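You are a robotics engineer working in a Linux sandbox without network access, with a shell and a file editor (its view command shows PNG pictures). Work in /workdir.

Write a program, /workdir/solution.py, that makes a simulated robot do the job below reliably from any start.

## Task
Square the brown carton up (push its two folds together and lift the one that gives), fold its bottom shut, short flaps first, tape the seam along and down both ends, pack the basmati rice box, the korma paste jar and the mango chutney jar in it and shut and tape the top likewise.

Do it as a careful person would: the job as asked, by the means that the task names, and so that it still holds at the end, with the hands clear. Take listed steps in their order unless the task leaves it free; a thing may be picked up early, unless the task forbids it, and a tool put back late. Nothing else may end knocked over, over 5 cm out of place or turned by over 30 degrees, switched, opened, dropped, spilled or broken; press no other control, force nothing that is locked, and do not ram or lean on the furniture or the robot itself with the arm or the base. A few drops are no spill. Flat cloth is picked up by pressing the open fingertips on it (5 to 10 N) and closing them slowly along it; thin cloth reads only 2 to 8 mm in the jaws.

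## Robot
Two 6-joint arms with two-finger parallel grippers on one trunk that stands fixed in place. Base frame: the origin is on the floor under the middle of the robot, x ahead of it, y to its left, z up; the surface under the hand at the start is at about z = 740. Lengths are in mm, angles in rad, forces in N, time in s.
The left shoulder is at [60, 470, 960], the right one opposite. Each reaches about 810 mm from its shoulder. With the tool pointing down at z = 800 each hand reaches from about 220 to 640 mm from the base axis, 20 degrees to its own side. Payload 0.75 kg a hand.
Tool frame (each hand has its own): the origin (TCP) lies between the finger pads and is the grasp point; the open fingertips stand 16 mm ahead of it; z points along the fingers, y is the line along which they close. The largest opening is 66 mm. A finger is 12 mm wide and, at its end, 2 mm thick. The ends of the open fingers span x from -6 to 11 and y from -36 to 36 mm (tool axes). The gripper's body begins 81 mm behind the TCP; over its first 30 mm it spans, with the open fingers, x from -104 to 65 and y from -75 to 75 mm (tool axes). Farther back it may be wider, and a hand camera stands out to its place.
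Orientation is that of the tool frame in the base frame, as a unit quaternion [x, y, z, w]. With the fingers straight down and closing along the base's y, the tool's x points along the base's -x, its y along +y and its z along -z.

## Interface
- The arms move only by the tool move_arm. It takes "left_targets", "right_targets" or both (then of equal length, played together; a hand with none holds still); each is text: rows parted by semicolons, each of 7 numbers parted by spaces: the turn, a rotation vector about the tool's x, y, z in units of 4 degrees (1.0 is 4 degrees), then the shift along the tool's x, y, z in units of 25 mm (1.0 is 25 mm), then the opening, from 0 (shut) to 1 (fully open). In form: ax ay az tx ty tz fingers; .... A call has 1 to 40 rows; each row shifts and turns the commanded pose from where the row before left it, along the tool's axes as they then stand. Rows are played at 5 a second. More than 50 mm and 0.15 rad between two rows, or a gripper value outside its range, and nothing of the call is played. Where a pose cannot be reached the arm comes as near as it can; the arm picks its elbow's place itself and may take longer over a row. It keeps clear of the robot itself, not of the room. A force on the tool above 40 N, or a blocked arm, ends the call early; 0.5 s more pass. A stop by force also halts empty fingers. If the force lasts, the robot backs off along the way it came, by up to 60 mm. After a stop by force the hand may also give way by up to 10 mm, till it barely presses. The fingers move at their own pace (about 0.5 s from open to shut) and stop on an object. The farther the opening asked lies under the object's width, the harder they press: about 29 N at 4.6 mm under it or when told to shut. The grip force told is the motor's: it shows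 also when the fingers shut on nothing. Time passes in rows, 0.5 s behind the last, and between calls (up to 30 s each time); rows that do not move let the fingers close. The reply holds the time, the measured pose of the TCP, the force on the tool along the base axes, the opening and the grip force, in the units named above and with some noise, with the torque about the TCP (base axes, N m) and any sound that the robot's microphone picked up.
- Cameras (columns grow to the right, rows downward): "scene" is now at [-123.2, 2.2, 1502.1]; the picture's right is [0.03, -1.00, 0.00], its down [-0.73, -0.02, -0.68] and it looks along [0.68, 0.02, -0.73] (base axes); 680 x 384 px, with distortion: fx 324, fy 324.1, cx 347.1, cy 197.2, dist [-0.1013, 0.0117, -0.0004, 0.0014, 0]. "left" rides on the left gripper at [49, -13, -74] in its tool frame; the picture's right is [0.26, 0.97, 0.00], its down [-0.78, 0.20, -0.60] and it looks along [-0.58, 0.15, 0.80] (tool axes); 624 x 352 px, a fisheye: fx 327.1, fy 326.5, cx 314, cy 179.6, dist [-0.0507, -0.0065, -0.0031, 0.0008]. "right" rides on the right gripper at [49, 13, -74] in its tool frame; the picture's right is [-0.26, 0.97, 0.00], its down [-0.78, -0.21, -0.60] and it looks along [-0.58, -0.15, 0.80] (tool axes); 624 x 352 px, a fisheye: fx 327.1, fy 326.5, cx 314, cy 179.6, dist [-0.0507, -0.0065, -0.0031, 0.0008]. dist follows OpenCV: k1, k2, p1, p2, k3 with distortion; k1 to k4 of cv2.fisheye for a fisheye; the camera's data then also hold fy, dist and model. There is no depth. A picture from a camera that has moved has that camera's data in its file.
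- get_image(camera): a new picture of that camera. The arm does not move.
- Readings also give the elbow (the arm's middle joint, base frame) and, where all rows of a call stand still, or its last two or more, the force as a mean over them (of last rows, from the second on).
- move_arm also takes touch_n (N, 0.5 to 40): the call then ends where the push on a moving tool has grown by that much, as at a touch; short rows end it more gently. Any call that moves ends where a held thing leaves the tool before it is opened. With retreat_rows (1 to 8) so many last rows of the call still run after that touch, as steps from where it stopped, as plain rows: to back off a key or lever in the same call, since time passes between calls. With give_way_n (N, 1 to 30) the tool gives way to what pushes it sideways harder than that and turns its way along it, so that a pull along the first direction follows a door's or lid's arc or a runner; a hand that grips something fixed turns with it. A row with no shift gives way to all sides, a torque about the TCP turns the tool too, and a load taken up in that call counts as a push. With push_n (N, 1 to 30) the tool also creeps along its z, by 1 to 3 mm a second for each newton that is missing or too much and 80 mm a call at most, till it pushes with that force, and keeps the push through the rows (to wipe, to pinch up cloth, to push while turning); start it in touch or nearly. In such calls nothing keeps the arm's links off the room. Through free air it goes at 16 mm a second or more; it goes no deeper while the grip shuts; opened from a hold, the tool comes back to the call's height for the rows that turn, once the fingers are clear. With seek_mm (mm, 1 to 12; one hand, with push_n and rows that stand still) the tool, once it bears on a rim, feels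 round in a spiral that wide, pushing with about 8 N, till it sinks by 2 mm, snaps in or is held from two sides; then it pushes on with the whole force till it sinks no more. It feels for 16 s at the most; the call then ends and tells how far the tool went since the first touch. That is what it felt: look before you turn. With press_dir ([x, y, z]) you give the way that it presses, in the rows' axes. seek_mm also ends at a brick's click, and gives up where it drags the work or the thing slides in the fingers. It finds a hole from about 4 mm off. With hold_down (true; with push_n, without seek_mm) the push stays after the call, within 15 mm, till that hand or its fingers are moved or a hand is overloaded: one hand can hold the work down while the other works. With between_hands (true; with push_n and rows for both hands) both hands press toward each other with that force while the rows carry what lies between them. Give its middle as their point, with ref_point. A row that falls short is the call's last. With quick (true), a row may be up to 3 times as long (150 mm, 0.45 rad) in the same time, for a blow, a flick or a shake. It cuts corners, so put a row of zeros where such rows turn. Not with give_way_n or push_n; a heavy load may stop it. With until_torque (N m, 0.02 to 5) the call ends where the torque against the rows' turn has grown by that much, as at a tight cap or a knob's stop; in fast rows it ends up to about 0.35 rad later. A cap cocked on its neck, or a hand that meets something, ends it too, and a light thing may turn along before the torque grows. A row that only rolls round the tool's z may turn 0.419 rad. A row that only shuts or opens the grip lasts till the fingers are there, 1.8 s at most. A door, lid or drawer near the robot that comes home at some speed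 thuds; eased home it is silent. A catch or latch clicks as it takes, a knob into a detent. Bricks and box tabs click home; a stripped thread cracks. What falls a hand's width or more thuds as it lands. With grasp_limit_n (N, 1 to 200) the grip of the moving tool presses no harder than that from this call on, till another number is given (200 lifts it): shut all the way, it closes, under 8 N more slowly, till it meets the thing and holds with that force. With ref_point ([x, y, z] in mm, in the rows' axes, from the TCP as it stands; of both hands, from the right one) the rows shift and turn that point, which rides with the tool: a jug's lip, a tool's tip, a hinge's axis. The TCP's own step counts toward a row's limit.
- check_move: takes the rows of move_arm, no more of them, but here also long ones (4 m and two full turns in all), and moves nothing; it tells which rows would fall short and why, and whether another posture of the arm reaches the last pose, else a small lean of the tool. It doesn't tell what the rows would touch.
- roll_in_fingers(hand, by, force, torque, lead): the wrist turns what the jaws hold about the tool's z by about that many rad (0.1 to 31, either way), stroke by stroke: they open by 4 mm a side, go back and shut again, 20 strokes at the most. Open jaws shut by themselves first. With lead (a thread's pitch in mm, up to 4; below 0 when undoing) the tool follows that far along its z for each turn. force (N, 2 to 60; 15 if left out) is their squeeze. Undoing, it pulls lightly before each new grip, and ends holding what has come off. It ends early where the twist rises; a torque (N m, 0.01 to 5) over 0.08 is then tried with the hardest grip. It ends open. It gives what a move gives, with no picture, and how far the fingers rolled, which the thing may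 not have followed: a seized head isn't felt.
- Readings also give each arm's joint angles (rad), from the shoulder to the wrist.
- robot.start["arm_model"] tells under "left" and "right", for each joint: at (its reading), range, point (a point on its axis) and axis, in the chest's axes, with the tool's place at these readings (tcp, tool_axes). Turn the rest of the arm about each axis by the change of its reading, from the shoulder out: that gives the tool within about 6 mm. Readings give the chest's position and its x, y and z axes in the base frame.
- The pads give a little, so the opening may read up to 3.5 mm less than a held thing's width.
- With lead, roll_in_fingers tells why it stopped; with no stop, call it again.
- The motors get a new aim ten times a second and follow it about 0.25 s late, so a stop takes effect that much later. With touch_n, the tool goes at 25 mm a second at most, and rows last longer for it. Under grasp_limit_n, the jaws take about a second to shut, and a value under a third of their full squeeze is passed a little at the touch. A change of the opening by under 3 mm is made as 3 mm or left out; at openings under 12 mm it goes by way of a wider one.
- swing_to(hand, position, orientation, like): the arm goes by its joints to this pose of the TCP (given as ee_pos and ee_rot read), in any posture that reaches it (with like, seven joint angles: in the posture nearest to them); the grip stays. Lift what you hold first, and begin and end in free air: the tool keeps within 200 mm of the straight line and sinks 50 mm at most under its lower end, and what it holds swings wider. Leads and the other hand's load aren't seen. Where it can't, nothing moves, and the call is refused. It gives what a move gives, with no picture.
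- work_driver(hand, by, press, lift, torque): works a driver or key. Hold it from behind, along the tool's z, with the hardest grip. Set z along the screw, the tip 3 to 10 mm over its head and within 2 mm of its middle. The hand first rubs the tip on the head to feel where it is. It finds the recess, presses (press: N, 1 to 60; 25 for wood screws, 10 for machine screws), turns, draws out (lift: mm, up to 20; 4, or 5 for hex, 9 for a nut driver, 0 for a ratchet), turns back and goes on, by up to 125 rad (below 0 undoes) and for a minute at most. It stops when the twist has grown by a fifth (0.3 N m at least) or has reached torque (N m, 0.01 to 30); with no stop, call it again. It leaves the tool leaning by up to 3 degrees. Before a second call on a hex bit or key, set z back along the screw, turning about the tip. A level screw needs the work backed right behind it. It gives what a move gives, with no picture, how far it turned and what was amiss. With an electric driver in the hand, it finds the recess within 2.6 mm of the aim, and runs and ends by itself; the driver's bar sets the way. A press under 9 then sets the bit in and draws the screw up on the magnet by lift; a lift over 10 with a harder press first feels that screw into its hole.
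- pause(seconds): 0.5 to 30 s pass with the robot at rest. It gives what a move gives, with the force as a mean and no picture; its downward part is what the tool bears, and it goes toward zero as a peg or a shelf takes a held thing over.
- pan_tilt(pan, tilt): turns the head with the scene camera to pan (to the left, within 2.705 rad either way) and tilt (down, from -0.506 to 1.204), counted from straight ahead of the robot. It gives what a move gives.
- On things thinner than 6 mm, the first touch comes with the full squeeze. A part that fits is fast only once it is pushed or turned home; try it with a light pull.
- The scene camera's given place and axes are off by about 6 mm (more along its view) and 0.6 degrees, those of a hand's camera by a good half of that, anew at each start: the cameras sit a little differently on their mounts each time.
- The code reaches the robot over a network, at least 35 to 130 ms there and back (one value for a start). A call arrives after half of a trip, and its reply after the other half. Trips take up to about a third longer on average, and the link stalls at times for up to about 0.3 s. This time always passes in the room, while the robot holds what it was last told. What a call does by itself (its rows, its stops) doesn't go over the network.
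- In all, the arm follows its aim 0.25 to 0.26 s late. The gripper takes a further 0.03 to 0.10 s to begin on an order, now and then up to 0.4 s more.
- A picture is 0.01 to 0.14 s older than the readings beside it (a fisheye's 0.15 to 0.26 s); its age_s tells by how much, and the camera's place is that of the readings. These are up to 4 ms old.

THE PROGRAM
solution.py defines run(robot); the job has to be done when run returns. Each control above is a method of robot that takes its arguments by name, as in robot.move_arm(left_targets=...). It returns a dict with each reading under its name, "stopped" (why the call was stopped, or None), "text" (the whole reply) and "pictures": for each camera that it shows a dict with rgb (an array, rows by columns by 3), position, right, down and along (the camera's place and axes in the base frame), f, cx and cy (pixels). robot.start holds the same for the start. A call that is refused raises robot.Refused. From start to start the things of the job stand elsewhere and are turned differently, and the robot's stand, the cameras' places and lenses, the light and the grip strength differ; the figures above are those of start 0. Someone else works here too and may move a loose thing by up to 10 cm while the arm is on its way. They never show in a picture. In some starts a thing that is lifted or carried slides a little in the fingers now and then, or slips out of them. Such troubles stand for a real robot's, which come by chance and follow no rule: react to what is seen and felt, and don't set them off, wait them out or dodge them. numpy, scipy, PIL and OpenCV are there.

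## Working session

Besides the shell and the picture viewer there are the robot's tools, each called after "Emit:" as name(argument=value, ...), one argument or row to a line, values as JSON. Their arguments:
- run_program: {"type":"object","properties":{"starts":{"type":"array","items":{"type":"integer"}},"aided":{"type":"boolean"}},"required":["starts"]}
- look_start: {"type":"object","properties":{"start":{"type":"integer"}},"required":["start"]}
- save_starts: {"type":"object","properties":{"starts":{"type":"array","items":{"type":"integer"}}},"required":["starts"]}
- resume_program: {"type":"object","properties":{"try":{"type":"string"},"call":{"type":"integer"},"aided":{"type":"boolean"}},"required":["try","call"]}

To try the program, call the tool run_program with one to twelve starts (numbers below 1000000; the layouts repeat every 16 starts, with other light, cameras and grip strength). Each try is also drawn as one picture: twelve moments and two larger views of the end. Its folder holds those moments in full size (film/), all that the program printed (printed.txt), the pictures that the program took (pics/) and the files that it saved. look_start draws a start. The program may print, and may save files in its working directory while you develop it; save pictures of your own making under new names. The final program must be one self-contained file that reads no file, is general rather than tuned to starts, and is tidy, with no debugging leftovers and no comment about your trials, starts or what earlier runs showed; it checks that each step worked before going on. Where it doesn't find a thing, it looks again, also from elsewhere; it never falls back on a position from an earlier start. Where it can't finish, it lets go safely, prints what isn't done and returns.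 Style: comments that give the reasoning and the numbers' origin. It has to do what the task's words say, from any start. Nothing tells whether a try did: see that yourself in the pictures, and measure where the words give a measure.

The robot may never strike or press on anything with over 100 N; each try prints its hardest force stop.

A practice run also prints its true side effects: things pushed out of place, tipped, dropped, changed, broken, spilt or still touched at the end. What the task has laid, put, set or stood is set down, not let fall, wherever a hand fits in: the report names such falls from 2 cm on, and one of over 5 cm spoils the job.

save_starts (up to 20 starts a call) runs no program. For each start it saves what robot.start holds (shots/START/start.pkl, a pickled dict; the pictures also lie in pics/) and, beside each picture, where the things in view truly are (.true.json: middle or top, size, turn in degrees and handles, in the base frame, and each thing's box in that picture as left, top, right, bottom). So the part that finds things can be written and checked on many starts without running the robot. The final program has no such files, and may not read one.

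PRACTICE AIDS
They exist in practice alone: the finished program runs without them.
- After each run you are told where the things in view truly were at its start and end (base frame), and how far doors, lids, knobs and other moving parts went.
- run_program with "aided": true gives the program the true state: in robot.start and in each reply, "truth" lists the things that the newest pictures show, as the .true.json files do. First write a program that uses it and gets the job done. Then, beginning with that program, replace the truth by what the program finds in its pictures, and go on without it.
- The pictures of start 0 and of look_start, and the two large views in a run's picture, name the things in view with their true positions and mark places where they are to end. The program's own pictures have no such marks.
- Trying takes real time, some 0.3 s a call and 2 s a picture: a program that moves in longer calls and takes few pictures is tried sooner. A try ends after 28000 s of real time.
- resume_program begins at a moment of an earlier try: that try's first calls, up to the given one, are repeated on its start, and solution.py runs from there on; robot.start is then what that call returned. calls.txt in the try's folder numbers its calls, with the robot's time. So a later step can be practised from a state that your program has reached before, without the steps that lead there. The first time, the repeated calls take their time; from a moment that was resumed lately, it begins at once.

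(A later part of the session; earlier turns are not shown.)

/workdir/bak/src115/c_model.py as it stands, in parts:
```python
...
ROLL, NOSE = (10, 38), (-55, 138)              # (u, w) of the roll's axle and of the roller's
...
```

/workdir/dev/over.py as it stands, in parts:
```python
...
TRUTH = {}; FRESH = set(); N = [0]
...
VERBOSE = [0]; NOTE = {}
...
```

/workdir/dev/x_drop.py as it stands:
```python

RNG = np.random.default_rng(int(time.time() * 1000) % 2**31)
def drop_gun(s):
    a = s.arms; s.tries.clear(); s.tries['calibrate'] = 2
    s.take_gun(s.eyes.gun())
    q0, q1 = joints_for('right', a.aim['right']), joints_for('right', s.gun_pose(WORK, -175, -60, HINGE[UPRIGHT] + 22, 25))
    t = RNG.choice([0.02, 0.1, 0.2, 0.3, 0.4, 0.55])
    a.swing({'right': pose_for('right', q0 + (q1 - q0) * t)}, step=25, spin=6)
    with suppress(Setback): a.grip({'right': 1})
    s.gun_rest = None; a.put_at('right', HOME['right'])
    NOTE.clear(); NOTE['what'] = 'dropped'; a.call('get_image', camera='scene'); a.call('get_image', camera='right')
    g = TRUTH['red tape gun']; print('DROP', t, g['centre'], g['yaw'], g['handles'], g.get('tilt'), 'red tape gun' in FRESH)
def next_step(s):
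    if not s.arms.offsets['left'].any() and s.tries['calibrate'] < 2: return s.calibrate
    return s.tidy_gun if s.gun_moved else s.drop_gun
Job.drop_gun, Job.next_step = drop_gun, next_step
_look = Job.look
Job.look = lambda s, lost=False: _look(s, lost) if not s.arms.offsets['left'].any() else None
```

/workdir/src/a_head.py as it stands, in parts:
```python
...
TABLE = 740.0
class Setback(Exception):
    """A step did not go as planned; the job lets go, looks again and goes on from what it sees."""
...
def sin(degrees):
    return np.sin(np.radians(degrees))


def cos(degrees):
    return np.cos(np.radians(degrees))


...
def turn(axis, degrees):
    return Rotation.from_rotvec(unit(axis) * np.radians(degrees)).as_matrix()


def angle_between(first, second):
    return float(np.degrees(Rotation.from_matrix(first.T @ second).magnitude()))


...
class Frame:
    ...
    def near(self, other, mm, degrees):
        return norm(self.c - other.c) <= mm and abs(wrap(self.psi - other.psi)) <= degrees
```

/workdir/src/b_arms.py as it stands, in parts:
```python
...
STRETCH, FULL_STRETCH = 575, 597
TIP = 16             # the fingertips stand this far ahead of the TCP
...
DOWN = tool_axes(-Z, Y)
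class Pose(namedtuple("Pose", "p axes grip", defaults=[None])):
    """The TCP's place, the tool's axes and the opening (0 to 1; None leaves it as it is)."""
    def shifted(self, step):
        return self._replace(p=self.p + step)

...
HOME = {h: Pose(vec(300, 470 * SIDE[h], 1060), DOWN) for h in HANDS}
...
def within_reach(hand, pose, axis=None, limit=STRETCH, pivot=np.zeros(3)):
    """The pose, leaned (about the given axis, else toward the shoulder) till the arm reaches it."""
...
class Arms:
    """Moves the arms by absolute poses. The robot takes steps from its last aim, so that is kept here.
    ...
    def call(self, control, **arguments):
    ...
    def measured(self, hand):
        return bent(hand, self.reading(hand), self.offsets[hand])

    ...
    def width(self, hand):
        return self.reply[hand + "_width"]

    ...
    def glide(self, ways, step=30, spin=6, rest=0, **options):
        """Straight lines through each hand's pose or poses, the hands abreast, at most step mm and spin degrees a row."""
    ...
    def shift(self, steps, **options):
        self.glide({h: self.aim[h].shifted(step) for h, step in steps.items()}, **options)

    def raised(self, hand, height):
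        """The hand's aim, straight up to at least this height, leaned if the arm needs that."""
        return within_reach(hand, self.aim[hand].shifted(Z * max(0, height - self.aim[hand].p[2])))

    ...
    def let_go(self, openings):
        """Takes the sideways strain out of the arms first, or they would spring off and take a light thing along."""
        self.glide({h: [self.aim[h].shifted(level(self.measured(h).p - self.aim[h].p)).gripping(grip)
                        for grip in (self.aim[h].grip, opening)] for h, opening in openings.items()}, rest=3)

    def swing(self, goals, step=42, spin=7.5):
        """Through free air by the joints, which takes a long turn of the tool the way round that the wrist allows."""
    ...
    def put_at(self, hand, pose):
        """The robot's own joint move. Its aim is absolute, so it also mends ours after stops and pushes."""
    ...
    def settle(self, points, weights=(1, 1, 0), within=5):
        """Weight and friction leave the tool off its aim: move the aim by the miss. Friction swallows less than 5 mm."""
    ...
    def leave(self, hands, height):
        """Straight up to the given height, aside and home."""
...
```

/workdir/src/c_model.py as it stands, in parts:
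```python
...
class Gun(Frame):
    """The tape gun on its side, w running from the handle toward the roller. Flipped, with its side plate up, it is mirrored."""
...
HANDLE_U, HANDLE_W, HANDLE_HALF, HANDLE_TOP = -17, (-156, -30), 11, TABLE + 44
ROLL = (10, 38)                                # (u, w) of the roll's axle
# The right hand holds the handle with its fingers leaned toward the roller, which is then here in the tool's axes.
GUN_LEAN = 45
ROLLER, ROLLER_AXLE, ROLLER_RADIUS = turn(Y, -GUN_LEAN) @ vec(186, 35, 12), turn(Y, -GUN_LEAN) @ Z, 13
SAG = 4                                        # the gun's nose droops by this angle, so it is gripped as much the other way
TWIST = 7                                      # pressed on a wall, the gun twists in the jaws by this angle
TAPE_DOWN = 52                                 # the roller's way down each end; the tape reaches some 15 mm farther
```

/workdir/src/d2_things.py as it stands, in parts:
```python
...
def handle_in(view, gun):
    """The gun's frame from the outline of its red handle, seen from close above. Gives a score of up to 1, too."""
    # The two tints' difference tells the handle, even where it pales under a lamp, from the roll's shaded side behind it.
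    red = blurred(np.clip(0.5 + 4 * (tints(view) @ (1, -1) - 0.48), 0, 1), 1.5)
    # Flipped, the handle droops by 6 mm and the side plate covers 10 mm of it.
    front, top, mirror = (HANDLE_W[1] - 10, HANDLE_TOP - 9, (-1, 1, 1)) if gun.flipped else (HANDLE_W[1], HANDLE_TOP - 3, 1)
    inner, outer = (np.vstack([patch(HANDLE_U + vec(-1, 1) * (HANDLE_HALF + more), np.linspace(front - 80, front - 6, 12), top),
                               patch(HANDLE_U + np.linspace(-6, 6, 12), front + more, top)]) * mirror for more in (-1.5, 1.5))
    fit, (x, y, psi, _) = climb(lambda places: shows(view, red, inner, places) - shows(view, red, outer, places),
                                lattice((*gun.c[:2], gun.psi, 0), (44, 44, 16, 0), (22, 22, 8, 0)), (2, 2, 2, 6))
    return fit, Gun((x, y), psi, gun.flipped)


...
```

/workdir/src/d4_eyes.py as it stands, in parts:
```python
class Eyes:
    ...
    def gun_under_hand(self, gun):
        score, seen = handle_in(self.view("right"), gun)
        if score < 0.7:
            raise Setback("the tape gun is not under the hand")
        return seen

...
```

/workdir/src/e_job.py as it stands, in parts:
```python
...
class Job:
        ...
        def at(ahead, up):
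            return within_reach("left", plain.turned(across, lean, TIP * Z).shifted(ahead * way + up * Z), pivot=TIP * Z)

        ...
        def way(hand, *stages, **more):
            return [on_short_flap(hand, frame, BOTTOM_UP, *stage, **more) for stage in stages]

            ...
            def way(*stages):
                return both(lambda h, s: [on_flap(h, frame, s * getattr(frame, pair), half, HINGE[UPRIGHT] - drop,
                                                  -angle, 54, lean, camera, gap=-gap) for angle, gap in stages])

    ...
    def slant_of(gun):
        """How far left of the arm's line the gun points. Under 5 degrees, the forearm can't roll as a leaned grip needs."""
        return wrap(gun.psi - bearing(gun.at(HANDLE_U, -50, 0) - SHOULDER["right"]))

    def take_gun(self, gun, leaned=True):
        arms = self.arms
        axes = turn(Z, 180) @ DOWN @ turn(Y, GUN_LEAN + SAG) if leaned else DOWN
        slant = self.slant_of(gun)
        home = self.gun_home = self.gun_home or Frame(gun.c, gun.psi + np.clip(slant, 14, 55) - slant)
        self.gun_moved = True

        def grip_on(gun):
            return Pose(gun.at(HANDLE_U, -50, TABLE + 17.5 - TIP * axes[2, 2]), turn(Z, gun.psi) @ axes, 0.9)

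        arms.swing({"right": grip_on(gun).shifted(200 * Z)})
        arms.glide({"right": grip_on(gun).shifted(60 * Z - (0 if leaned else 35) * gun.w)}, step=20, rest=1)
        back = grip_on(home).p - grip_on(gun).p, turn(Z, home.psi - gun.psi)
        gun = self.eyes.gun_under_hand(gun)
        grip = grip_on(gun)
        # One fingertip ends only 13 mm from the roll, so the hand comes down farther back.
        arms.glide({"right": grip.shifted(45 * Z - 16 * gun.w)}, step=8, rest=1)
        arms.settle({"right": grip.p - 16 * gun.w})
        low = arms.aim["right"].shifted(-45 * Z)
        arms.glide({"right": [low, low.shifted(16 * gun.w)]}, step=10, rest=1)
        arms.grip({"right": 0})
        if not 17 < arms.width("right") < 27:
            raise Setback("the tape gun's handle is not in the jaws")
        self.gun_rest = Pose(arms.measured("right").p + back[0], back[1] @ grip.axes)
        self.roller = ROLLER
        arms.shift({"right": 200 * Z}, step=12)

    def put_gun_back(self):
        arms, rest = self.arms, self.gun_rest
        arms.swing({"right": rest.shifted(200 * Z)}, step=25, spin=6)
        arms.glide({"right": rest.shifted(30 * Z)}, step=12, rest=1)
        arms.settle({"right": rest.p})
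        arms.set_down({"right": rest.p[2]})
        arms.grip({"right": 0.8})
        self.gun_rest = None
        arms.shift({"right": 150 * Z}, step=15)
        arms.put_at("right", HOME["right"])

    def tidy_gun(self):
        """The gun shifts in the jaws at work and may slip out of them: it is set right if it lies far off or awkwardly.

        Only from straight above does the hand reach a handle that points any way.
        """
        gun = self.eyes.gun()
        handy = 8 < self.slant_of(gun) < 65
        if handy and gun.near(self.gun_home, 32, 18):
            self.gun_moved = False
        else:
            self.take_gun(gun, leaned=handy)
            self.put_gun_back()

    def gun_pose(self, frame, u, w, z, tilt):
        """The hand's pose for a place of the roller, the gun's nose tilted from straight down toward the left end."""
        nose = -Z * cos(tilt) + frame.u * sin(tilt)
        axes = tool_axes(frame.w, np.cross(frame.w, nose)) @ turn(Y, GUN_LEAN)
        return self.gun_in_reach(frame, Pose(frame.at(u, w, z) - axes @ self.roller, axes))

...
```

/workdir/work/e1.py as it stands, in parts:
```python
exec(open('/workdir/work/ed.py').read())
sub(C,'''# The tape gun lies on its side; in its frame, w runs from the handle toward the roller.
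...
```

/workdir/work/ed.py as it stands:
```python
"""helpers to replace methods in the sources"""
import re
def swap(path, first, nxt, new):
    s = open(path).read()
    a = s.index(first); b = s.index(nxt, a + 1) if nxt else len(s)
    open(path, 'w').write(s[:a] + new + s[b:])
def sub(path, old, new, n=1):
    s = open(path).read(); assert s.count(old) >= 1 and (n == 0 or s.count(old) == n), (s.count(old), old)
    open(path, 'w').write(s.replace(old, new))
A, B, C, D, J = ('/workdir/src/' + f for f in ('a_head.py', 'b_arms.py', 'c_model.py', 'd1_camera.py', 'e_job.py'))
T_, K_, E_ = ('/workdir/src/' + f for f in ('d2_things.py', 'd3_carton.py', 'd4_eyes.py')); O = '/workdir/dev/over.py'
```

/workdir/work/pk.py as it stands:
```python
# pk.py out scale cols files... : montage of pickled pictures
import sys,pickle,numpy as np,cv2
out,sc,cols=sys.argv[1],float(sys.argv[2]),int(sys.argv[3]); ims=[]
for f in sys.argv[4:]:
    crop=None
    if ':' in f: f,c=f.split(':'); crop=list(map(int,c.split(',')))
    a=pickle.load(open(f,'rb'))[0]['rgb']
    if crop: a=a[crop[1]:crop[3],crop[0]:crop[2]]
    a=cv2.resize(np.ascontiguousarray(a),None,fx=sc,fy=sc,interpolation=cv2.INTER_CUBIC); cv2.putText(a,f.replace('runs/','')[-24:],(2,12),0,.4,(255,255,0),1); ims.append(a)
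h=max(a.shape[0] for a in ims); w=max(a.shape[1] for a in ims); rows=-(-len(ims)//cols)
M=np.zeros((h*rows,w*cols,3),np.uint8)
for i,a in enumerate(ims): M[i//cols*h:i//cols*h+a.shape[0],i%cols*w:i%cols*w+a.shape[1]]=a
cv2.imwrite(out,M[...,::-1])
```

```bash
cd /workdir && sed -i 's/(1, -1) - 0.48)/(1, -1) - 0.52)/' src/d2_things.py && cat > work/e2.py <<'E'
exec(open('/workdir/work/ed.py').read())
swap(J,'    def take_gun(','    def put_gun_back(','''    def take_gun(self, gun, leaned=True):
        """Takes the handle next to the roll, or a flipped gun's near its end, and lifts it."""
        arms = self.arms
        axes = LEANED if leaned else DOWN
        along, height = (HANDLE_END, 11) if gun.flipped else (-50, 17.5)
        slant = self.slant_of(gun)
        home = self.gun_home = self.gun_home or Gun(gun.c, gun.psi + np.clip(slant, 14, 55) - slant)
        self.gun_moved = True

        def grip_on(gun, up=0, back=0):
            pose = Pose(gun.at(HANDLE_U, along - back, TABLE + height - TIP * axes[2, 2] + up), turn(Z, gun.psi) @ axes, 0.9)
            return within_reach("right", pose, limit=FULL_STRETCH - 10, pivot=TIP * Z)

        arms.swing({"right": grip_on(gun, 200)})
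        arms.glide({"right": grip_on(gun, 60, 0 if leaned or gun.flipped else 35)}, step=20, rest=1)
        back = grip_on(home).p - grip_on(gun).p, turn(Z, home.psi - gun.psi)
        gun = self.eyes.gun_under_hand(gun)
        # One fingertip ends only 13 mm from the roll, so the hand comes down farther back.
        hover, grip = grip_on(gun, 45, 16), grip_on(gun)
        arms.glide({"right": hover}, step=8, rest=1)
        arms.settle({"right": hover.p})
        lead = arms.aim["right"].p - hover.p
        arms.glide({"right": [grip_on(gun, 0, 16).shifted(lead), grip.shifted(lead)]}, step=10, rest=1)
        arms.grip({"right": 0})
        if not 17 < arms.width("right") < 27:
            raise Setback("the tape gun's handle is not in the jaws")
        self.gun_rest = Pose(arms.measured("right").p + back[0], back[1] @ grip.axes)
        self.roller = ROLLER
        arms.glide({"right": grip_on(gun, 200).shifted(lead)}, step=12)

''')
swap(J,'    def tidy_gun(','    def gun_pose(','''    def turn_gun_over(self, gun):
        """Held by the handle's end, the gun hangs nose down. Turned half round, it is laid back on an arc about its nose."""
        arms, home, length = self.arms, self.gun_home, NOSE - HANDLE_END
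        self.take_gun(gun, leaned=False)
        self.gun_rest = None

        def on_arc(angle, up=0):
            p = home.at(HANDLE_U, NOSE - 60 - length * sin(angle), TABLE + 29 * sin(angle) + length * cos(angle) + up)
            return within_reach("right", Pose(p, turn(Z, home.psi) @ LEANED))

        arms.glide({"right": arms.raised("right", TABLE + length + 40)}, step=12)
        arms.swing({"right": on_arc(10, 40)}, step=15, spin=5)
        arms.glide({"right": [on_arc(angle) for angle in range(20, 91, 10)]}, step=10, rest=1)
        arms.let_go({"right": 0.8})
        arms.leave(["right"], TABLE + 180)

    def tidy_gun(self):
        """The gun shifts in the jaws at work and may slip out of them: it is set right if it lies far off or awkwardly.

        Only from straight above does the hand reach a handle that points any way.
        """
        gun = self.eyes.gun()
        handy = 8 < self.slant_of(gun) < 65
        if gun.flipped:
            self.turn_gun_over(gun)
        elif handy and gun.near(self.gun_home, 32, 18):
            self.gun_moved = False
        else:
            self.take_gun(gun, leaned=handy)
            self.put_gun_back()

''')
sub(C,'''ROLL = (10, 38)''','''HANDLE_END, NOSE = -130, 152                   # w of the hindmost grip and of the roller's front
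ROLL = (10, 38)''')
sub(C,'''TWIST = 7 ''','''LEANED = turn(Z, 180) @ DOWN @ turn(Y, GUN_LEAN + SAG)
TWIST = 7 ''')
E
python3 work/e2.py
cat > work/chk.py <<'E'
import glob
for f in sorted(glob.glob('/workdir/src/*.py')): exec(open(f).read())
for x in (390,450,520,575):
  for y in (-450,-620):
    for psi in (0,25):
      g=Gun((x,y),psi); o=[]
      for up in (0,60,200):
        p=Pose(g.at(HANDLE_U,-50,TABLE+17.5-TIP*LEANED[2,2]+up),turn(Z,psi)@LEANED)
        o.append(round(angle_between(p.axes,within_reach('right',p,limit=FULL_STRETCH-10,pivot=TIP*Z).axes)))
      if any(o): print(x,y,psi,o)
E
python3 work/chk.py
cat >> dev/x_drop.py <<'E'
def gun_brief(a, r): return ''
_c2 = Arms.call
def c2(self, control, **k):
    r = _c2(self, control, **k)
    if VERBOSE[0] > 1 and control == 'move_arm':
        g = TRUTH['red tape gun']; print('       GUN', g['centre'], g['yaw'], g['handles'], g.get('tilt'), 'red tape gun' in FRESH)
    return r
Arms.call = c2
E
grep -h "^--\|^==" runs/159_start117/log.txt runs/159_start119/log.txt | tr '\n' ' '
./bld x=dev/x_drop.py last=5 patience=1 loud=tidy_gun:2 from=159_start119@52
```

```text
-- @3 == 1 calibrate @3 t=5 real 4 -- @39 == 2 drop_gun @39 t=85 real 96 -- @52 == 3 tidy_gun @52 t=108 real 118 -- @70 == 4 tidy_gun @70 t=140 real 146 -- @71 == 5 drop_gun @71 t=140 real 147 -- @84 == 6 tidy_gun @84 t=165 real 171 -- @98 == 7 tidy_gun @98 t=176 real 182 -- @112 == 8 tidy_gun @112 t=187 real 192 -- @3 == 1 calibrate @3 t=4 real 4 -- @39 == 2 drop_gun @39 t=81 real 92 -- @52 == 3 tidy_gun @52 t=106 real 114 -- @66 == 4 tidy_gun @66 t=116 real 124 -- @80 == 5 tidy_gun @80 t=127 real 134 
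```

Emit:
resume_program(
  try="159_start119",
  call=52,
  aided=true,
)

```text
start 119: the program ran to its end; ended at 249 s after 92 calls; force stops 0; side effects: none; picture: runs/160_start119/film.png
truly, at the start (base frame, mm): brown carton middle [395.0, -205.0, 742.0], turned -90.0 degrees; basmati rice box middle [560.0, 41.0, 773.0], turned 42.0 degrees; brown carton inside top [350.0, -205.0, 818.0], turned -90.0 degrees; korma paste jar middle [353.0, 42.0, 773.0], turned 1.0 degrees; mango chutney jar middle [447.0, 156.0, 773.0], turned -149.0 degrees; lid middle [353.0, 42.0, 802.0], turned 1.0 degrees; lid middle [447.0, 156.0, 802.0], turned -149.0 degrees; gold star middle [395.0, 245.0, 777.0], turned -90.0 degrees; brown carton left bottom flap middle [310.0, -170.0, 748.0], turned to 0.0 degrees (shut 90.0, open 0.0); brown carton front bottom flap middle [306.0, -205.0, 742.0], turned to 0.0 degrees (shut 90.0, open 0.0); brown carton left wall middle [395.0, -170.0, 748.0], turned to 2.0 degrees (shut 90.0, open 0.0); brown carton back bottom flap middle [306.0, -355.0, 751.0], turned to 0.0 degrees (shut 90.0, open 0.0); brown carton back wall middle [395.0, -355.0, 751.0], turned to 178.0 degrees (shut 90.0, open 0.0); wooden bead middle [330.0, 306.0, 752.0], turned 90.0 degrees; red candle middle [482.0, 273.0, 773.0], turned 90.0 degrees; brown carton left top flap middle [480.0, -170.0, 748.0], turned to 0.0 degrees (shut 90.0, open 0.0)
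truly, at the end (base frame, mm): brown carton middle [383.0, -193.0, 745.0], turned -87.0 degrees; basmati rice box middle [560.0, 41.0, 773.0], turned 42.0 degrees; brown carton inside top [339.0, -198.0, 821.0], turned -87.0 degrees; korma paste jar middle [353.0, 42.0, 773.0], turned 1.0 degrees; mango chutney jar middle [447.0, 156.0, 773.0], turned -149.0 degrees; wooden bead middle [330.0, 430.0, 752.0], turned 90.0 degrees; wooden bead middle [330.0, 368.0, 752.0], turned 90.0 degrees; wooden bead middle [392.0, 399.0, 752.0], turned 90.0 degrees; brown carton back bottom flap middle [303.0, -348.0, 750.0], turned to -0.4 degrees (shut 90.0, open 0.0); red tape gun middle [437.0, -560.0, 767.0], turned 68.0 degrees; brown carton back wall middle [392.0, -343.0, 750.0], turned to 178.0 degrees (shut 90.0, open 0.0); wooden bead middle [392.0, 337.0, 752.0], turned 90.0 degrees; red candle middle [482.0, 408.0, 773.0], turned 90.0 degrees; wooden bead middle [330.0, 306.0, 752.0], turned 90.0 degrees; red tree stand middle [435.0, 610.0, 855.0], turned -90.0 degrees; white candle middle [482.0, 363.0, 773.0], turned 90.0 degrees
truly, parts that move: brown carton left bottom flap turns from 90 (shut) to 0 (open) degrees: 0 at the start, 0 to 0 on the way, 0 at the end; brown carton front bottom flap turns from 90 (shut) to 0 (open) degrees: 0 at the start, 0 to 0 on the way, 0 at the end; brown carton left wall turns from 90 (shut) to 0 (open) degrees: 2 at the start, 2 to 2 on the way, 2 at the end; brown carton back bottom flap turns from 90 (shut) to 0 (open) degrees: 0 at the start, -0.4 to 0 on the way, -0.4 at the end; brown carton back wall turns from 90 (shut) to 0 (open) degrees: 178 at the start, 178 to 178 on the way, 178 at the end; brown carton left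 top flap turns from 90 (shut) to 0 (open) degrees: 0 at the start, 0 to 0 on the way, 0 at the end; brown carton front top flap turns from 90 (shut) to 0 (open) degrees: 0 at the start, 0 to 0 on the way, 0 at the end; brown carton back top flap turns from 90 (shut) to 0 (open) degrees: 0 at the start, -0.5 to 0 on the way, -0.5 at the end
```

```bash
cd /workdir && cut -c1-150 runs/160_start119/log.txt | sed 's/| (.*//' | head -60
```

```text
-- @52
== 3 tidy_gun @52 t=106 real 65
      tape gun score 0.88
   [53] gun 0.4s: [ 436. -560.] 70 err [-2. -0.] -1
  [54] r [ 373 -673  961] e[-4  4 -6] F[-6  5 -1] w59.1 
       GUN [438.0, -560.0, 767.0] 71.0 [[391.0, -643.0, 761.0]] 176 True
  [56] r [ 374 -676  825] e[-2  0 -2] F[ 1 -1  4] w59.1 
       GUN [438.0, -560.0, 767.0] 71.0 [[391.0, -643.0, 761.0]] 176 True
   [58] gun_under_hand 0.3s: [ 450.5 -543.8] 69 err [12.5 16.2] -2
  [59] r [ 377 -672  808] e[-5  2 -4] F[-6  3  2] w59.1 
       GUN [438.0, -560.0, 767.0] 71.0 [[391.0, -643.0, 761.0]] 176 True
  [61] r [ 384 -674  808] e[-3  2 -4] F[-8  4  2] w59.1 
       GUN [438.0, -560.0, 767.0] 71.0 [[391.0, -643.0, 761.0]] 176 True
  [63] r [ 391 -660  764] e[-2  0 -3] F[ 2 -2  1] w59.1 
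       GUN [438.0, -560.0, 767.0] 71.0 [[391.0, -643.0, 761.0]] 176 True
  [65] r [ 391 -660  764] e[-2  0 -3] F[-2  1  2] w21.9 
       GUN [439.0, -560.0, 767.0] 71.0 [[393.0, -643.0, 761.0]] 176 True
  [67] r [ 390 -660  953] e[ -4   0 -14] F[ 2 -2 -6] w59.9 | 
         
       GUN [439.0, -560.0, 767.0] 71.0 [[393.0, -643.0, 761.0]] 176 True
  [69] r [ 394 -663 1049] e[  1  -2 -13] F[ 1 -2 -6] w59.9 
       GUN [439.0, -560.0, 767.0] 71.0 [[393.0, -643.0, 761.0]] 176 True
  [71] r [ 446 -625 1047] e[  1  -1 -10] F[ 8 -6  3] w59.9 
       GUN [439.0, -560.0, 767.0] 71.0 [[393.0, -643.0, 761.0]] 176 True
  [73] r [ 452 -633 1054] e[ 1 -1 -9] F[ 7 -6  2] w59.9 
       GUN [439.0, -560.0, 767.0] 71.0 [[393.0, -643.0, 761.0]] 176 True
  [75] r [ 223 -670  789] e[0 4 0] F[-1  5  6] w59.9 
       GUN [439.0, -560.0, 767.0] 71.0 [[393.0, -643.0, 761.0]] 176 True
  [77] r [ 222 -671  769] e[0 4 0] F[-1  3  6] w59.9 
       GUN [439.0, -560.0, 767.0] 71.0 [[393.0, -643.0, 761.0]] 176 True
  [79] r [ 222 -671  769] e[0 0 0] F[-1 -3  1] w52.9 
       GUN [439.0, -560.0, 767.0] 71.0 [[393.0, -643.0, 761.0]] 176 True
  [81] r [ 153 -587  919] e[ 1 -2 -1] F[-1 -6 -3] w52.9 
       GUN [439.0, -560.0, 767.0] 71.0 [[393.0, -643.0, 761.0]] 176 True
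  [83] r [ 296 -470 1055] e[144 115 135] F[-5  0 -3] w52.9 | 
-- @84
== 4 tidy_gun @84 t=154 real 104
      tape gun score 0.88
   [85] gun 0.3s: [ 436.5 -561. ] 71 err [-2.5 -1. ] -0
  [86] r [ 373 -678  962] e[-5  1 -5] F[-7  5 -1] w59.9 
       GUN [439.0, -560.0, 767.0] 71.0 [[393.0, -643.0, 761.0]] 176 True
  [88] r [ 376 -678  824] e[-1  0 -3] F[ 1 -1  4] w59.9 
       GUN [439.0, -560.0, 767.0] 71.0 [[393.0, -643.0, 761.0]] 176 True
   [90] gun_under_hand 0.3s: [ 451.5 -542.5] 70 err [12.5 17.5] -2
  [91] r [ 382 -672  809] e[-2  1 -3] F[-2  1  4] w59.9 
       GUN [439.0, -560.0, 767.0] 71.0 [[393.0, -643.0, 761.0]] 176 True
  [93] r [ 388 -659  763] e[-3  0 -4] F[ 3 -3  0] w59.9 
       GUN [439.0, -560.0, 767.0] 71.0 [[393.0, -643.0, 761.0]] 176 True
  [95] r [ 388 -658  763] e[-2  0 -4] F[ 0 -1  1] w21.6 
       GUN [438.0, -560.0, 767.0] 70.0 [[390.0, -642.0, 761.0]] 176 True
  [97] r [ 387 -658  952] e[ -3   1 -15] F[ 2 -1 -6] w59.7 | 
         
       GUN [438.0, -560.0, 767.0] 70.0 [[390.0, -642.0, 761.0]] 176 True
  [99] r [ 389 -659 1049] e[ -1  -1 -13] F[ 2 -1 -5] w59.7 
       GUN [438.0, -560.0, 767.0] 70.0 [[390.0, -642.0, 761.0]] 176 True
  [101] r [ 445 -625 1046] e[  0  -2 -10] F[ 7 -7  2] w59.7 
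       GUN [438.0, -560.0, 767.0] 70.0 [[390.0, -642.0, 761.0]] 176 True
  [103] r [ 451 -634 1053] e[  1  -1 -10] F[ 8 -7  0] w59.7 
       GUN [438.0, -560.0, 767.0] 70.0 [[390.0, -642.0, 761.0]] 176 True
  [105] r [ 224 -671  789] e[1 4 1] F[0 4 4] w59.7 
```

```bash
cd /workdir && python3 - <<'E'
exec(open('/workdir/work/ed.py').read())
sub(J,'''arms.glide({"right": grip_on(gun, 200).shifted(lead)}, step=12)''','''arms.glide({"right": arms.raised("right", grip.p[2] + 200)}, step=12)''')
sub(J,'''NOSE - 60 - length''','''NOSE - length''')
E
./bld x=dev/x_drop.py last=4 patience=1 loud=tidy_gun:2 from=159_start119@52
```

```text
(no output)
```

Emit:
resume_program(
  try="159_start119",
  call=52,
  aided=true,
)

```text
start 119: the program ran to its end; ended at 175 s after 55 calls; force stops 0; side effects: none; picture: runs/161_start119/film.png
truly, at the start (base frame, mm): brown carton middle [395.0, -205.0, 742.0], turned -90.0 degrees; basmati rice box middle [560.0, 41.0, 773.0], turned 42.0 degrees; brown carton inside top [350.0, -205.0, 818.0], turned -90.0 degrees; korma paste jar middle [353.0, 42.0, 773.0], turned 1.0 degrees; mango chutney jar middle [447.0, 156.0, 773.0], turned -149.0 degrees; lid middle [353.0, 42.0, 802.0], turned 1.0 degrees; lid middle [447.0, 156.0, 802.0], turned -149.0 degrees; gold star middle [395.0, 245.0, 777.0], turned -90.0 degrees; brown carton left bottom flap middle [310.0, -170.0, 748.0], turned to 0.0 degrees (shut 90.0, open 0.0); brown carton front bottom flap middle [306.0, -205.0, 742.0], turned to 0.0 degrees (shut 90.0, open 0.0); brown carton left wall middle [395.0, -170.0, 748.0], turned to 2.0 degrees (shut 90.0, open 0.0); brown carton back bottom flap middle [306.0, -355.0, 751.0],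 turned to 0.0 degrees (shut 90.0, open 0.0); brown carton back wall middle [395.0, -355.0, 751.0], turned to 178.0 degrees (shut 90.0, open 0.0); wooden bead middle [330.0, 306.0, 752.0], turned 90.0 degrees; red candle middle [482.0, 273.0, 773.0], turned 90.0 degrees; brown carton left top flap middle [480.0, -170.0, 748.0], turned to 0.0 degrees (shut 90.0, open 0.0)
truly, at the end (base frame, mm): brown carton middle [383.0, -193.0, 742.0], turned -87.0 degrees; basmati rice box middle [560.0, 41.0, 773.0], turned 42.0 degrees; brown carton inside top [339.0, -195.0, 818.0], turned -87.0 degrees; korma paste jar middle [353.0, 42.0, 773.0], turned 1.0 degrees; mango chutney jar middle [447.0, 156.0, 773.0], turned -149.0 degrees; wooden bead middle [330.0, 430.0, 752.0], turned 90.0 degrees; wooden bead middle [330.0, 368.0, 752.0], turned 90.0 degrees; brown carton back bottom flap middle [303.0, -348.0, 751.0], turned to -0.4 degrees (shut 90.0, open 0.0); wooden bead middle [392.0, 399.0, 752.0], turned 90.0 degrees; brown carton back wall middle [392.0, -342.0, 751.0], turned to 178.0 degrees (shut 90.0, open 0.0); red tape gun middle [390.0, -621.0, 769.0], turned 11.0 degrees; wooden bead middle [392.0, 337.0, 752.0], turned 90.0 degrees; red candle middle [482.0, 408.0, 773.0], turned 90.0 degrees; wooden bead middle [330.0, 306.0, 752.0], turned 90.0 degrees; red tree stand middle [435.0, 610.0, 855.0], turned -90.0 degrees; white candle middle [482.0, 363.0, 773.0], turned 90.0 degrees
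truly, parts that move: brown carton left bottom flap turns from 90 (shut) to 0 (open) degrees: 0 at the start, 0 to 0 on the way, 0 at the end; brown carton front bottom flap turns from 90 (shut) to 0 (open) degrees: 0 at the start, 0 to 0 on the way, 0 at the end; brown carton left wall turns from 90 (shut) to 0 (open) degrees: 2 at the start, 2 to 2 on the way, 2 at the end; brown carton back bottom flap turns from 90 (shut) to 0 (open) degrees: 0 at the start, -0.4 to 0 on the way, -0.4 at the end; brown carton back wall turns from 90 (shut) to 0 (open) degrees: 178 at the start, 178 to 178 on the way, 178 at the end; brown carton left top flap turns from 90 (shut) to 0 (open) degrees: 0 at the start, 0 to 0 on the way, 0 at the end; brown carton right wall turns from 90 (shut) to 0 (open) degrees: 2 at the start, 2 to 2 on the way, 2 at the end; brown carton right bottom flap turns from 90 (shut) to 0 (open) degrees: 0.1 at the start, 0.1 to 0.1 on the way, 0.1 at the end
```

```bash
cd /workdir && cut -c1-150 runs/161_start119/log.txt | sed 's/| (.*//' | sed -n 14,48p; python3 work/pk.py work/a.png 1.3 5 $(for n in 068 070 072 074 076; do ls runs/161_start119/p/${n}s.pkl | sed 's/$/:430,40,680,300/'; done)
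```

```text
  [63] r [ 390 -663  765] e[-2  0 -2] F[ 3 -1  3] w59.1 
       GUN [438.0, -560.0, 767.0] 71.0 [[391.0, -643.0, 761.0]] 176 True
  [65] r [ 390 -663  764] e[-2  0 -3] F[ 1 -2  2] w21.9 
       GUN [439.0, -560.0, 767.0] 72.0 [[393.0, -643.0, 761.0]] 176 True
    >>[67] stopped in row 12 (right hand): the held thing left the tool; the commanded pose is now the measured one
  [67] r [ 387 -661  890] e[ -6   2 -77] F[ 2 -1  0] w0.0 | 
         
       GUN [394.0, -567.0, 767.0] 69.0 [[345.0, -648.0, 761.0]] 176 True
tidy_gun: stopped in row 12 (right hand): the held thing left the tool; the commanded pose is now the measured one
!! [68] stopped in row 12 (right hand): the held thing left the tool; the commanded pose is now the measured one :: play:291 < glide:305 < take_gun:20
  [70] l [ 302  470 1056] e[ 2  0 -4] F[ 1 -1  2] w65.9 
       GUN [394.0, -567.0, 767.0] 69.0 [[345.0, -648.0, 761.0]] 176 True
  [72] r [ 386 -661 1031] e[-1  0 -9] F[ 2 -1 -4] w0.0 
       GUN [394.0, -567.0, 767.0] 69.0 [[345.0, -648.0, 761.0]] 176 True
  [74] l [ 302  470 1057] e[ 2  0 -3] F[8 0 3] w65.9 | 
  [76] r [ 301 -471 1056] e[-86 190  16] F[6 0 3] w0.0 | 
-- @77
== 4 tidy_gun @77 t=128 real 22
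      tape gun score 0.92
   [78] gun 0.3s: [ 391.9 -568. ] 68 err [-2.1 -1. ] -1
  [79] r [ 324 -679  964] e[-4  3 -3] F[-5  4  0] w59.7 
       GUN [394.0, -567.0, 767.0] 69.0 [[345.0, -648.0, 761.0]] 176 True
  [81] r [ 326 -681  824] e[-2  2 -3] F[-2  2  2] w59.7 
       GUN [394.0, -567.0, 767.0] 69.0 [[345.0, -648.0, 761.0]] 176 True
   [83] gun_under_hand 0.3s: [ 408.4 -549.2] 67 err [14.4 17.8] -2
  [84] r [ 333 -676  810] e[-2  1 -2] F[0 0 5] w59.7 
       GUN [394.0, -567.0, 767.0] 69.0 [[345.0, -648.0, 761.0]] 176 True
  [86] r [ 340 -663  764] e[-2 -1 -3] F[1 0 4] w59.7 
       GUN [394.0, -567.0, 767.0] 69.0 [[345.0, -648.0, 761.0]] 176 True
  [88] r [ 340 -662  764] e[-1  0 -3] F[-3  0  4] w21.6 
       GUN [394.0, -567.0, 767.0] 68.0 [[343.0, -647.0, 761.0]] 176 True
  [90] r [ 337 -660  951] e[ -5   2 -16] F[  2  -2 -10] w21.9 | 
         
       GUN [376.0, -592.0, 863.0] 70.0 [[338.0, -645.0, 931.0]] 133 True
  [92] r [ 340 -663 1046] e[ -1  -1 -16] F[ 2 -1 -9] w21.6 ls: cannot access 'runs/161_start119/p/070s.pkl': No such file or directory
ls: cannot access 'runs/161_start119/p/072s.pkl': No such file or directory
ls: cannot access 'runs/161_start119/p/074s.pkl': No such file or directory
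ls: cannot access 'runs/161_start119/p/076s.pkl': No such file or directory
```

View /workdir/work/a.png

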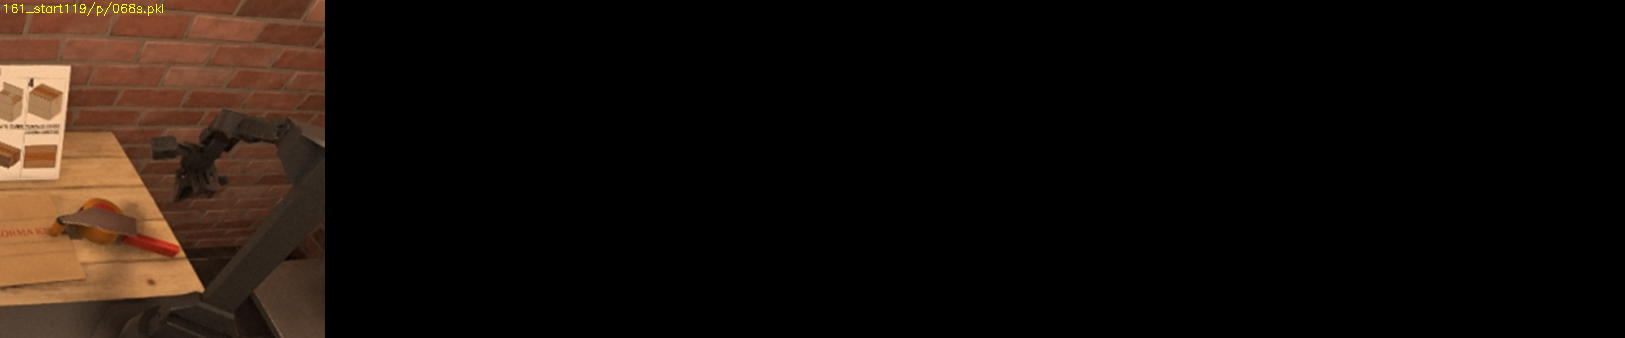

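```bash
cd /workdir && cut -c1-150 runs/161_start119/log.txt | sed 's/| (.*//' | sed -n 49,62p; python3 work/pk.py work/a.png 1.1 5 $(for n in 091 093 095 097 099; do ls runs/161_start119/p/${n}s.pkl | sed 's/$/:430,40,680,300/'; done)
```

```text
       GUN [371.0, -613.0, 941.0] 71.0 [[340.0, -650.0, 1023.0]] 120 True
  [94] r [ 476 -620 1047] e[-4 -1 -8] F[-1  0  0] w21.6 
       GUN [518.0, -626.0, 934.0] -17.0 [[487.0, -619.0, 1024.0]] 86 True
  [96] r [ 505 -621 1054] e[-4  0 -9] F[-1  0  0] w21.6 
       GUN [556.0, -590.0, 948.0] 11.0 [[517.0, -615.0, 1031.0]] 63 True
  [98] r [ 280 -661  789] e[-2  2  0] F[-1  2  4] w21.9 
       GUN [394.0, -620.0, 775.0] 11.0 [[305.0, -654.0, 779.0]] 3 True
  [100] r [ 278 -662  770] e[-2  2  1] F[-3  4 12] w21.6 
       GUN [392.0, -621.0, 773.0] 11.0 [[304.0, -655.0, 764.0]] 5 True
  [102] r [ 278 -662  768] e[ 0  0 -1] F[1 0 1] w52.7 
       GUN [390.0, -621.0, 769.0] 11.0 [[302.0, -656.0, 769.0]] 0 True
  [104] r [ 195 -590  919] e[-1 -1 -1] F[ 0 -7 -2] w52.7 
       GUN [390.0, -621.0, 769.0] 11.0 [[302.0, -656.0, 769.0]] 0 True
  [106] r [ 297 -470 1055] e[102 119 135] F[-4  0 -4] w52.7 | 
```

View /workdir/work/a.png

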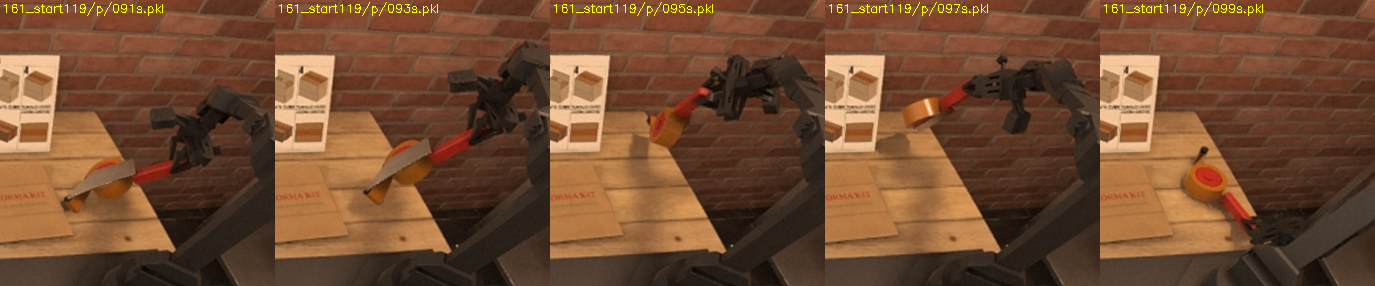

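```bash
cd /workdir && python3 - <<'E'
exec(open('/workdir/work/ed.py').read())
swap(J,'    def turn_gun_over(','    def tidy_gun(','''    def turn_gun_over(self, gun):
        """Held by the handle's end, the gun hangs nose down, to within 30 degrees for the pads' friction.

        Turned half round with the hand, it is laid back on an arc about its nose.
        """
        arms, home, length = self.arms, self.gun_home, NOSE - HANDLE_END
        self.take_gun(gun, leaned=False)
        self.gun_rest = None

        def on_arc(angle, up=0):
            p = home.at(HANDLE_U, NOSE - length * sin(angle), TABLE + 32 * sin(angle) + length * cos(angle) + up)
            return within_reach("right", Pose(p, turn(Z, home.psi) @ LEANED))

        arms.glide({"right": arms.raised("right", TABLE + length + 40)}, step=12)
        arms.swing({"right": on_arc(22, 45)}, step=15, spin=5)
        arms.glide({"right": [on_arc(angle) for angle in range(30, 91, 10)]}, step=10, rest=1)
        arms.let_go({"right": 0.8})
        arms.shift({"right": 150 * Z}, step=15)
        arms.put_at("right", HOME["right"])

''')
sub('/workdir/dev/x_drop.py','''    s.gun_rest = None; a.put_at''','''    a.call('pause', seconds=1)
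    with suppress(Setback): a.shift({'right': -50 * a.aim['right'].axes[:, 2]}, step=10, rest=4)
    s.gun_rest = None; a.put_at''')
sub('/workdir/dev/x_drop.py','[0.02, 0.1, 0.2, 0.3, 0.4, 0.55]','[0.02, 0.1, 0.2, 0.3, 0.4, 0.45, 0.55, 0.7]')
E
./bld x=dev/x_drop.py last=26 patience=3
```

```text
(no output)
```

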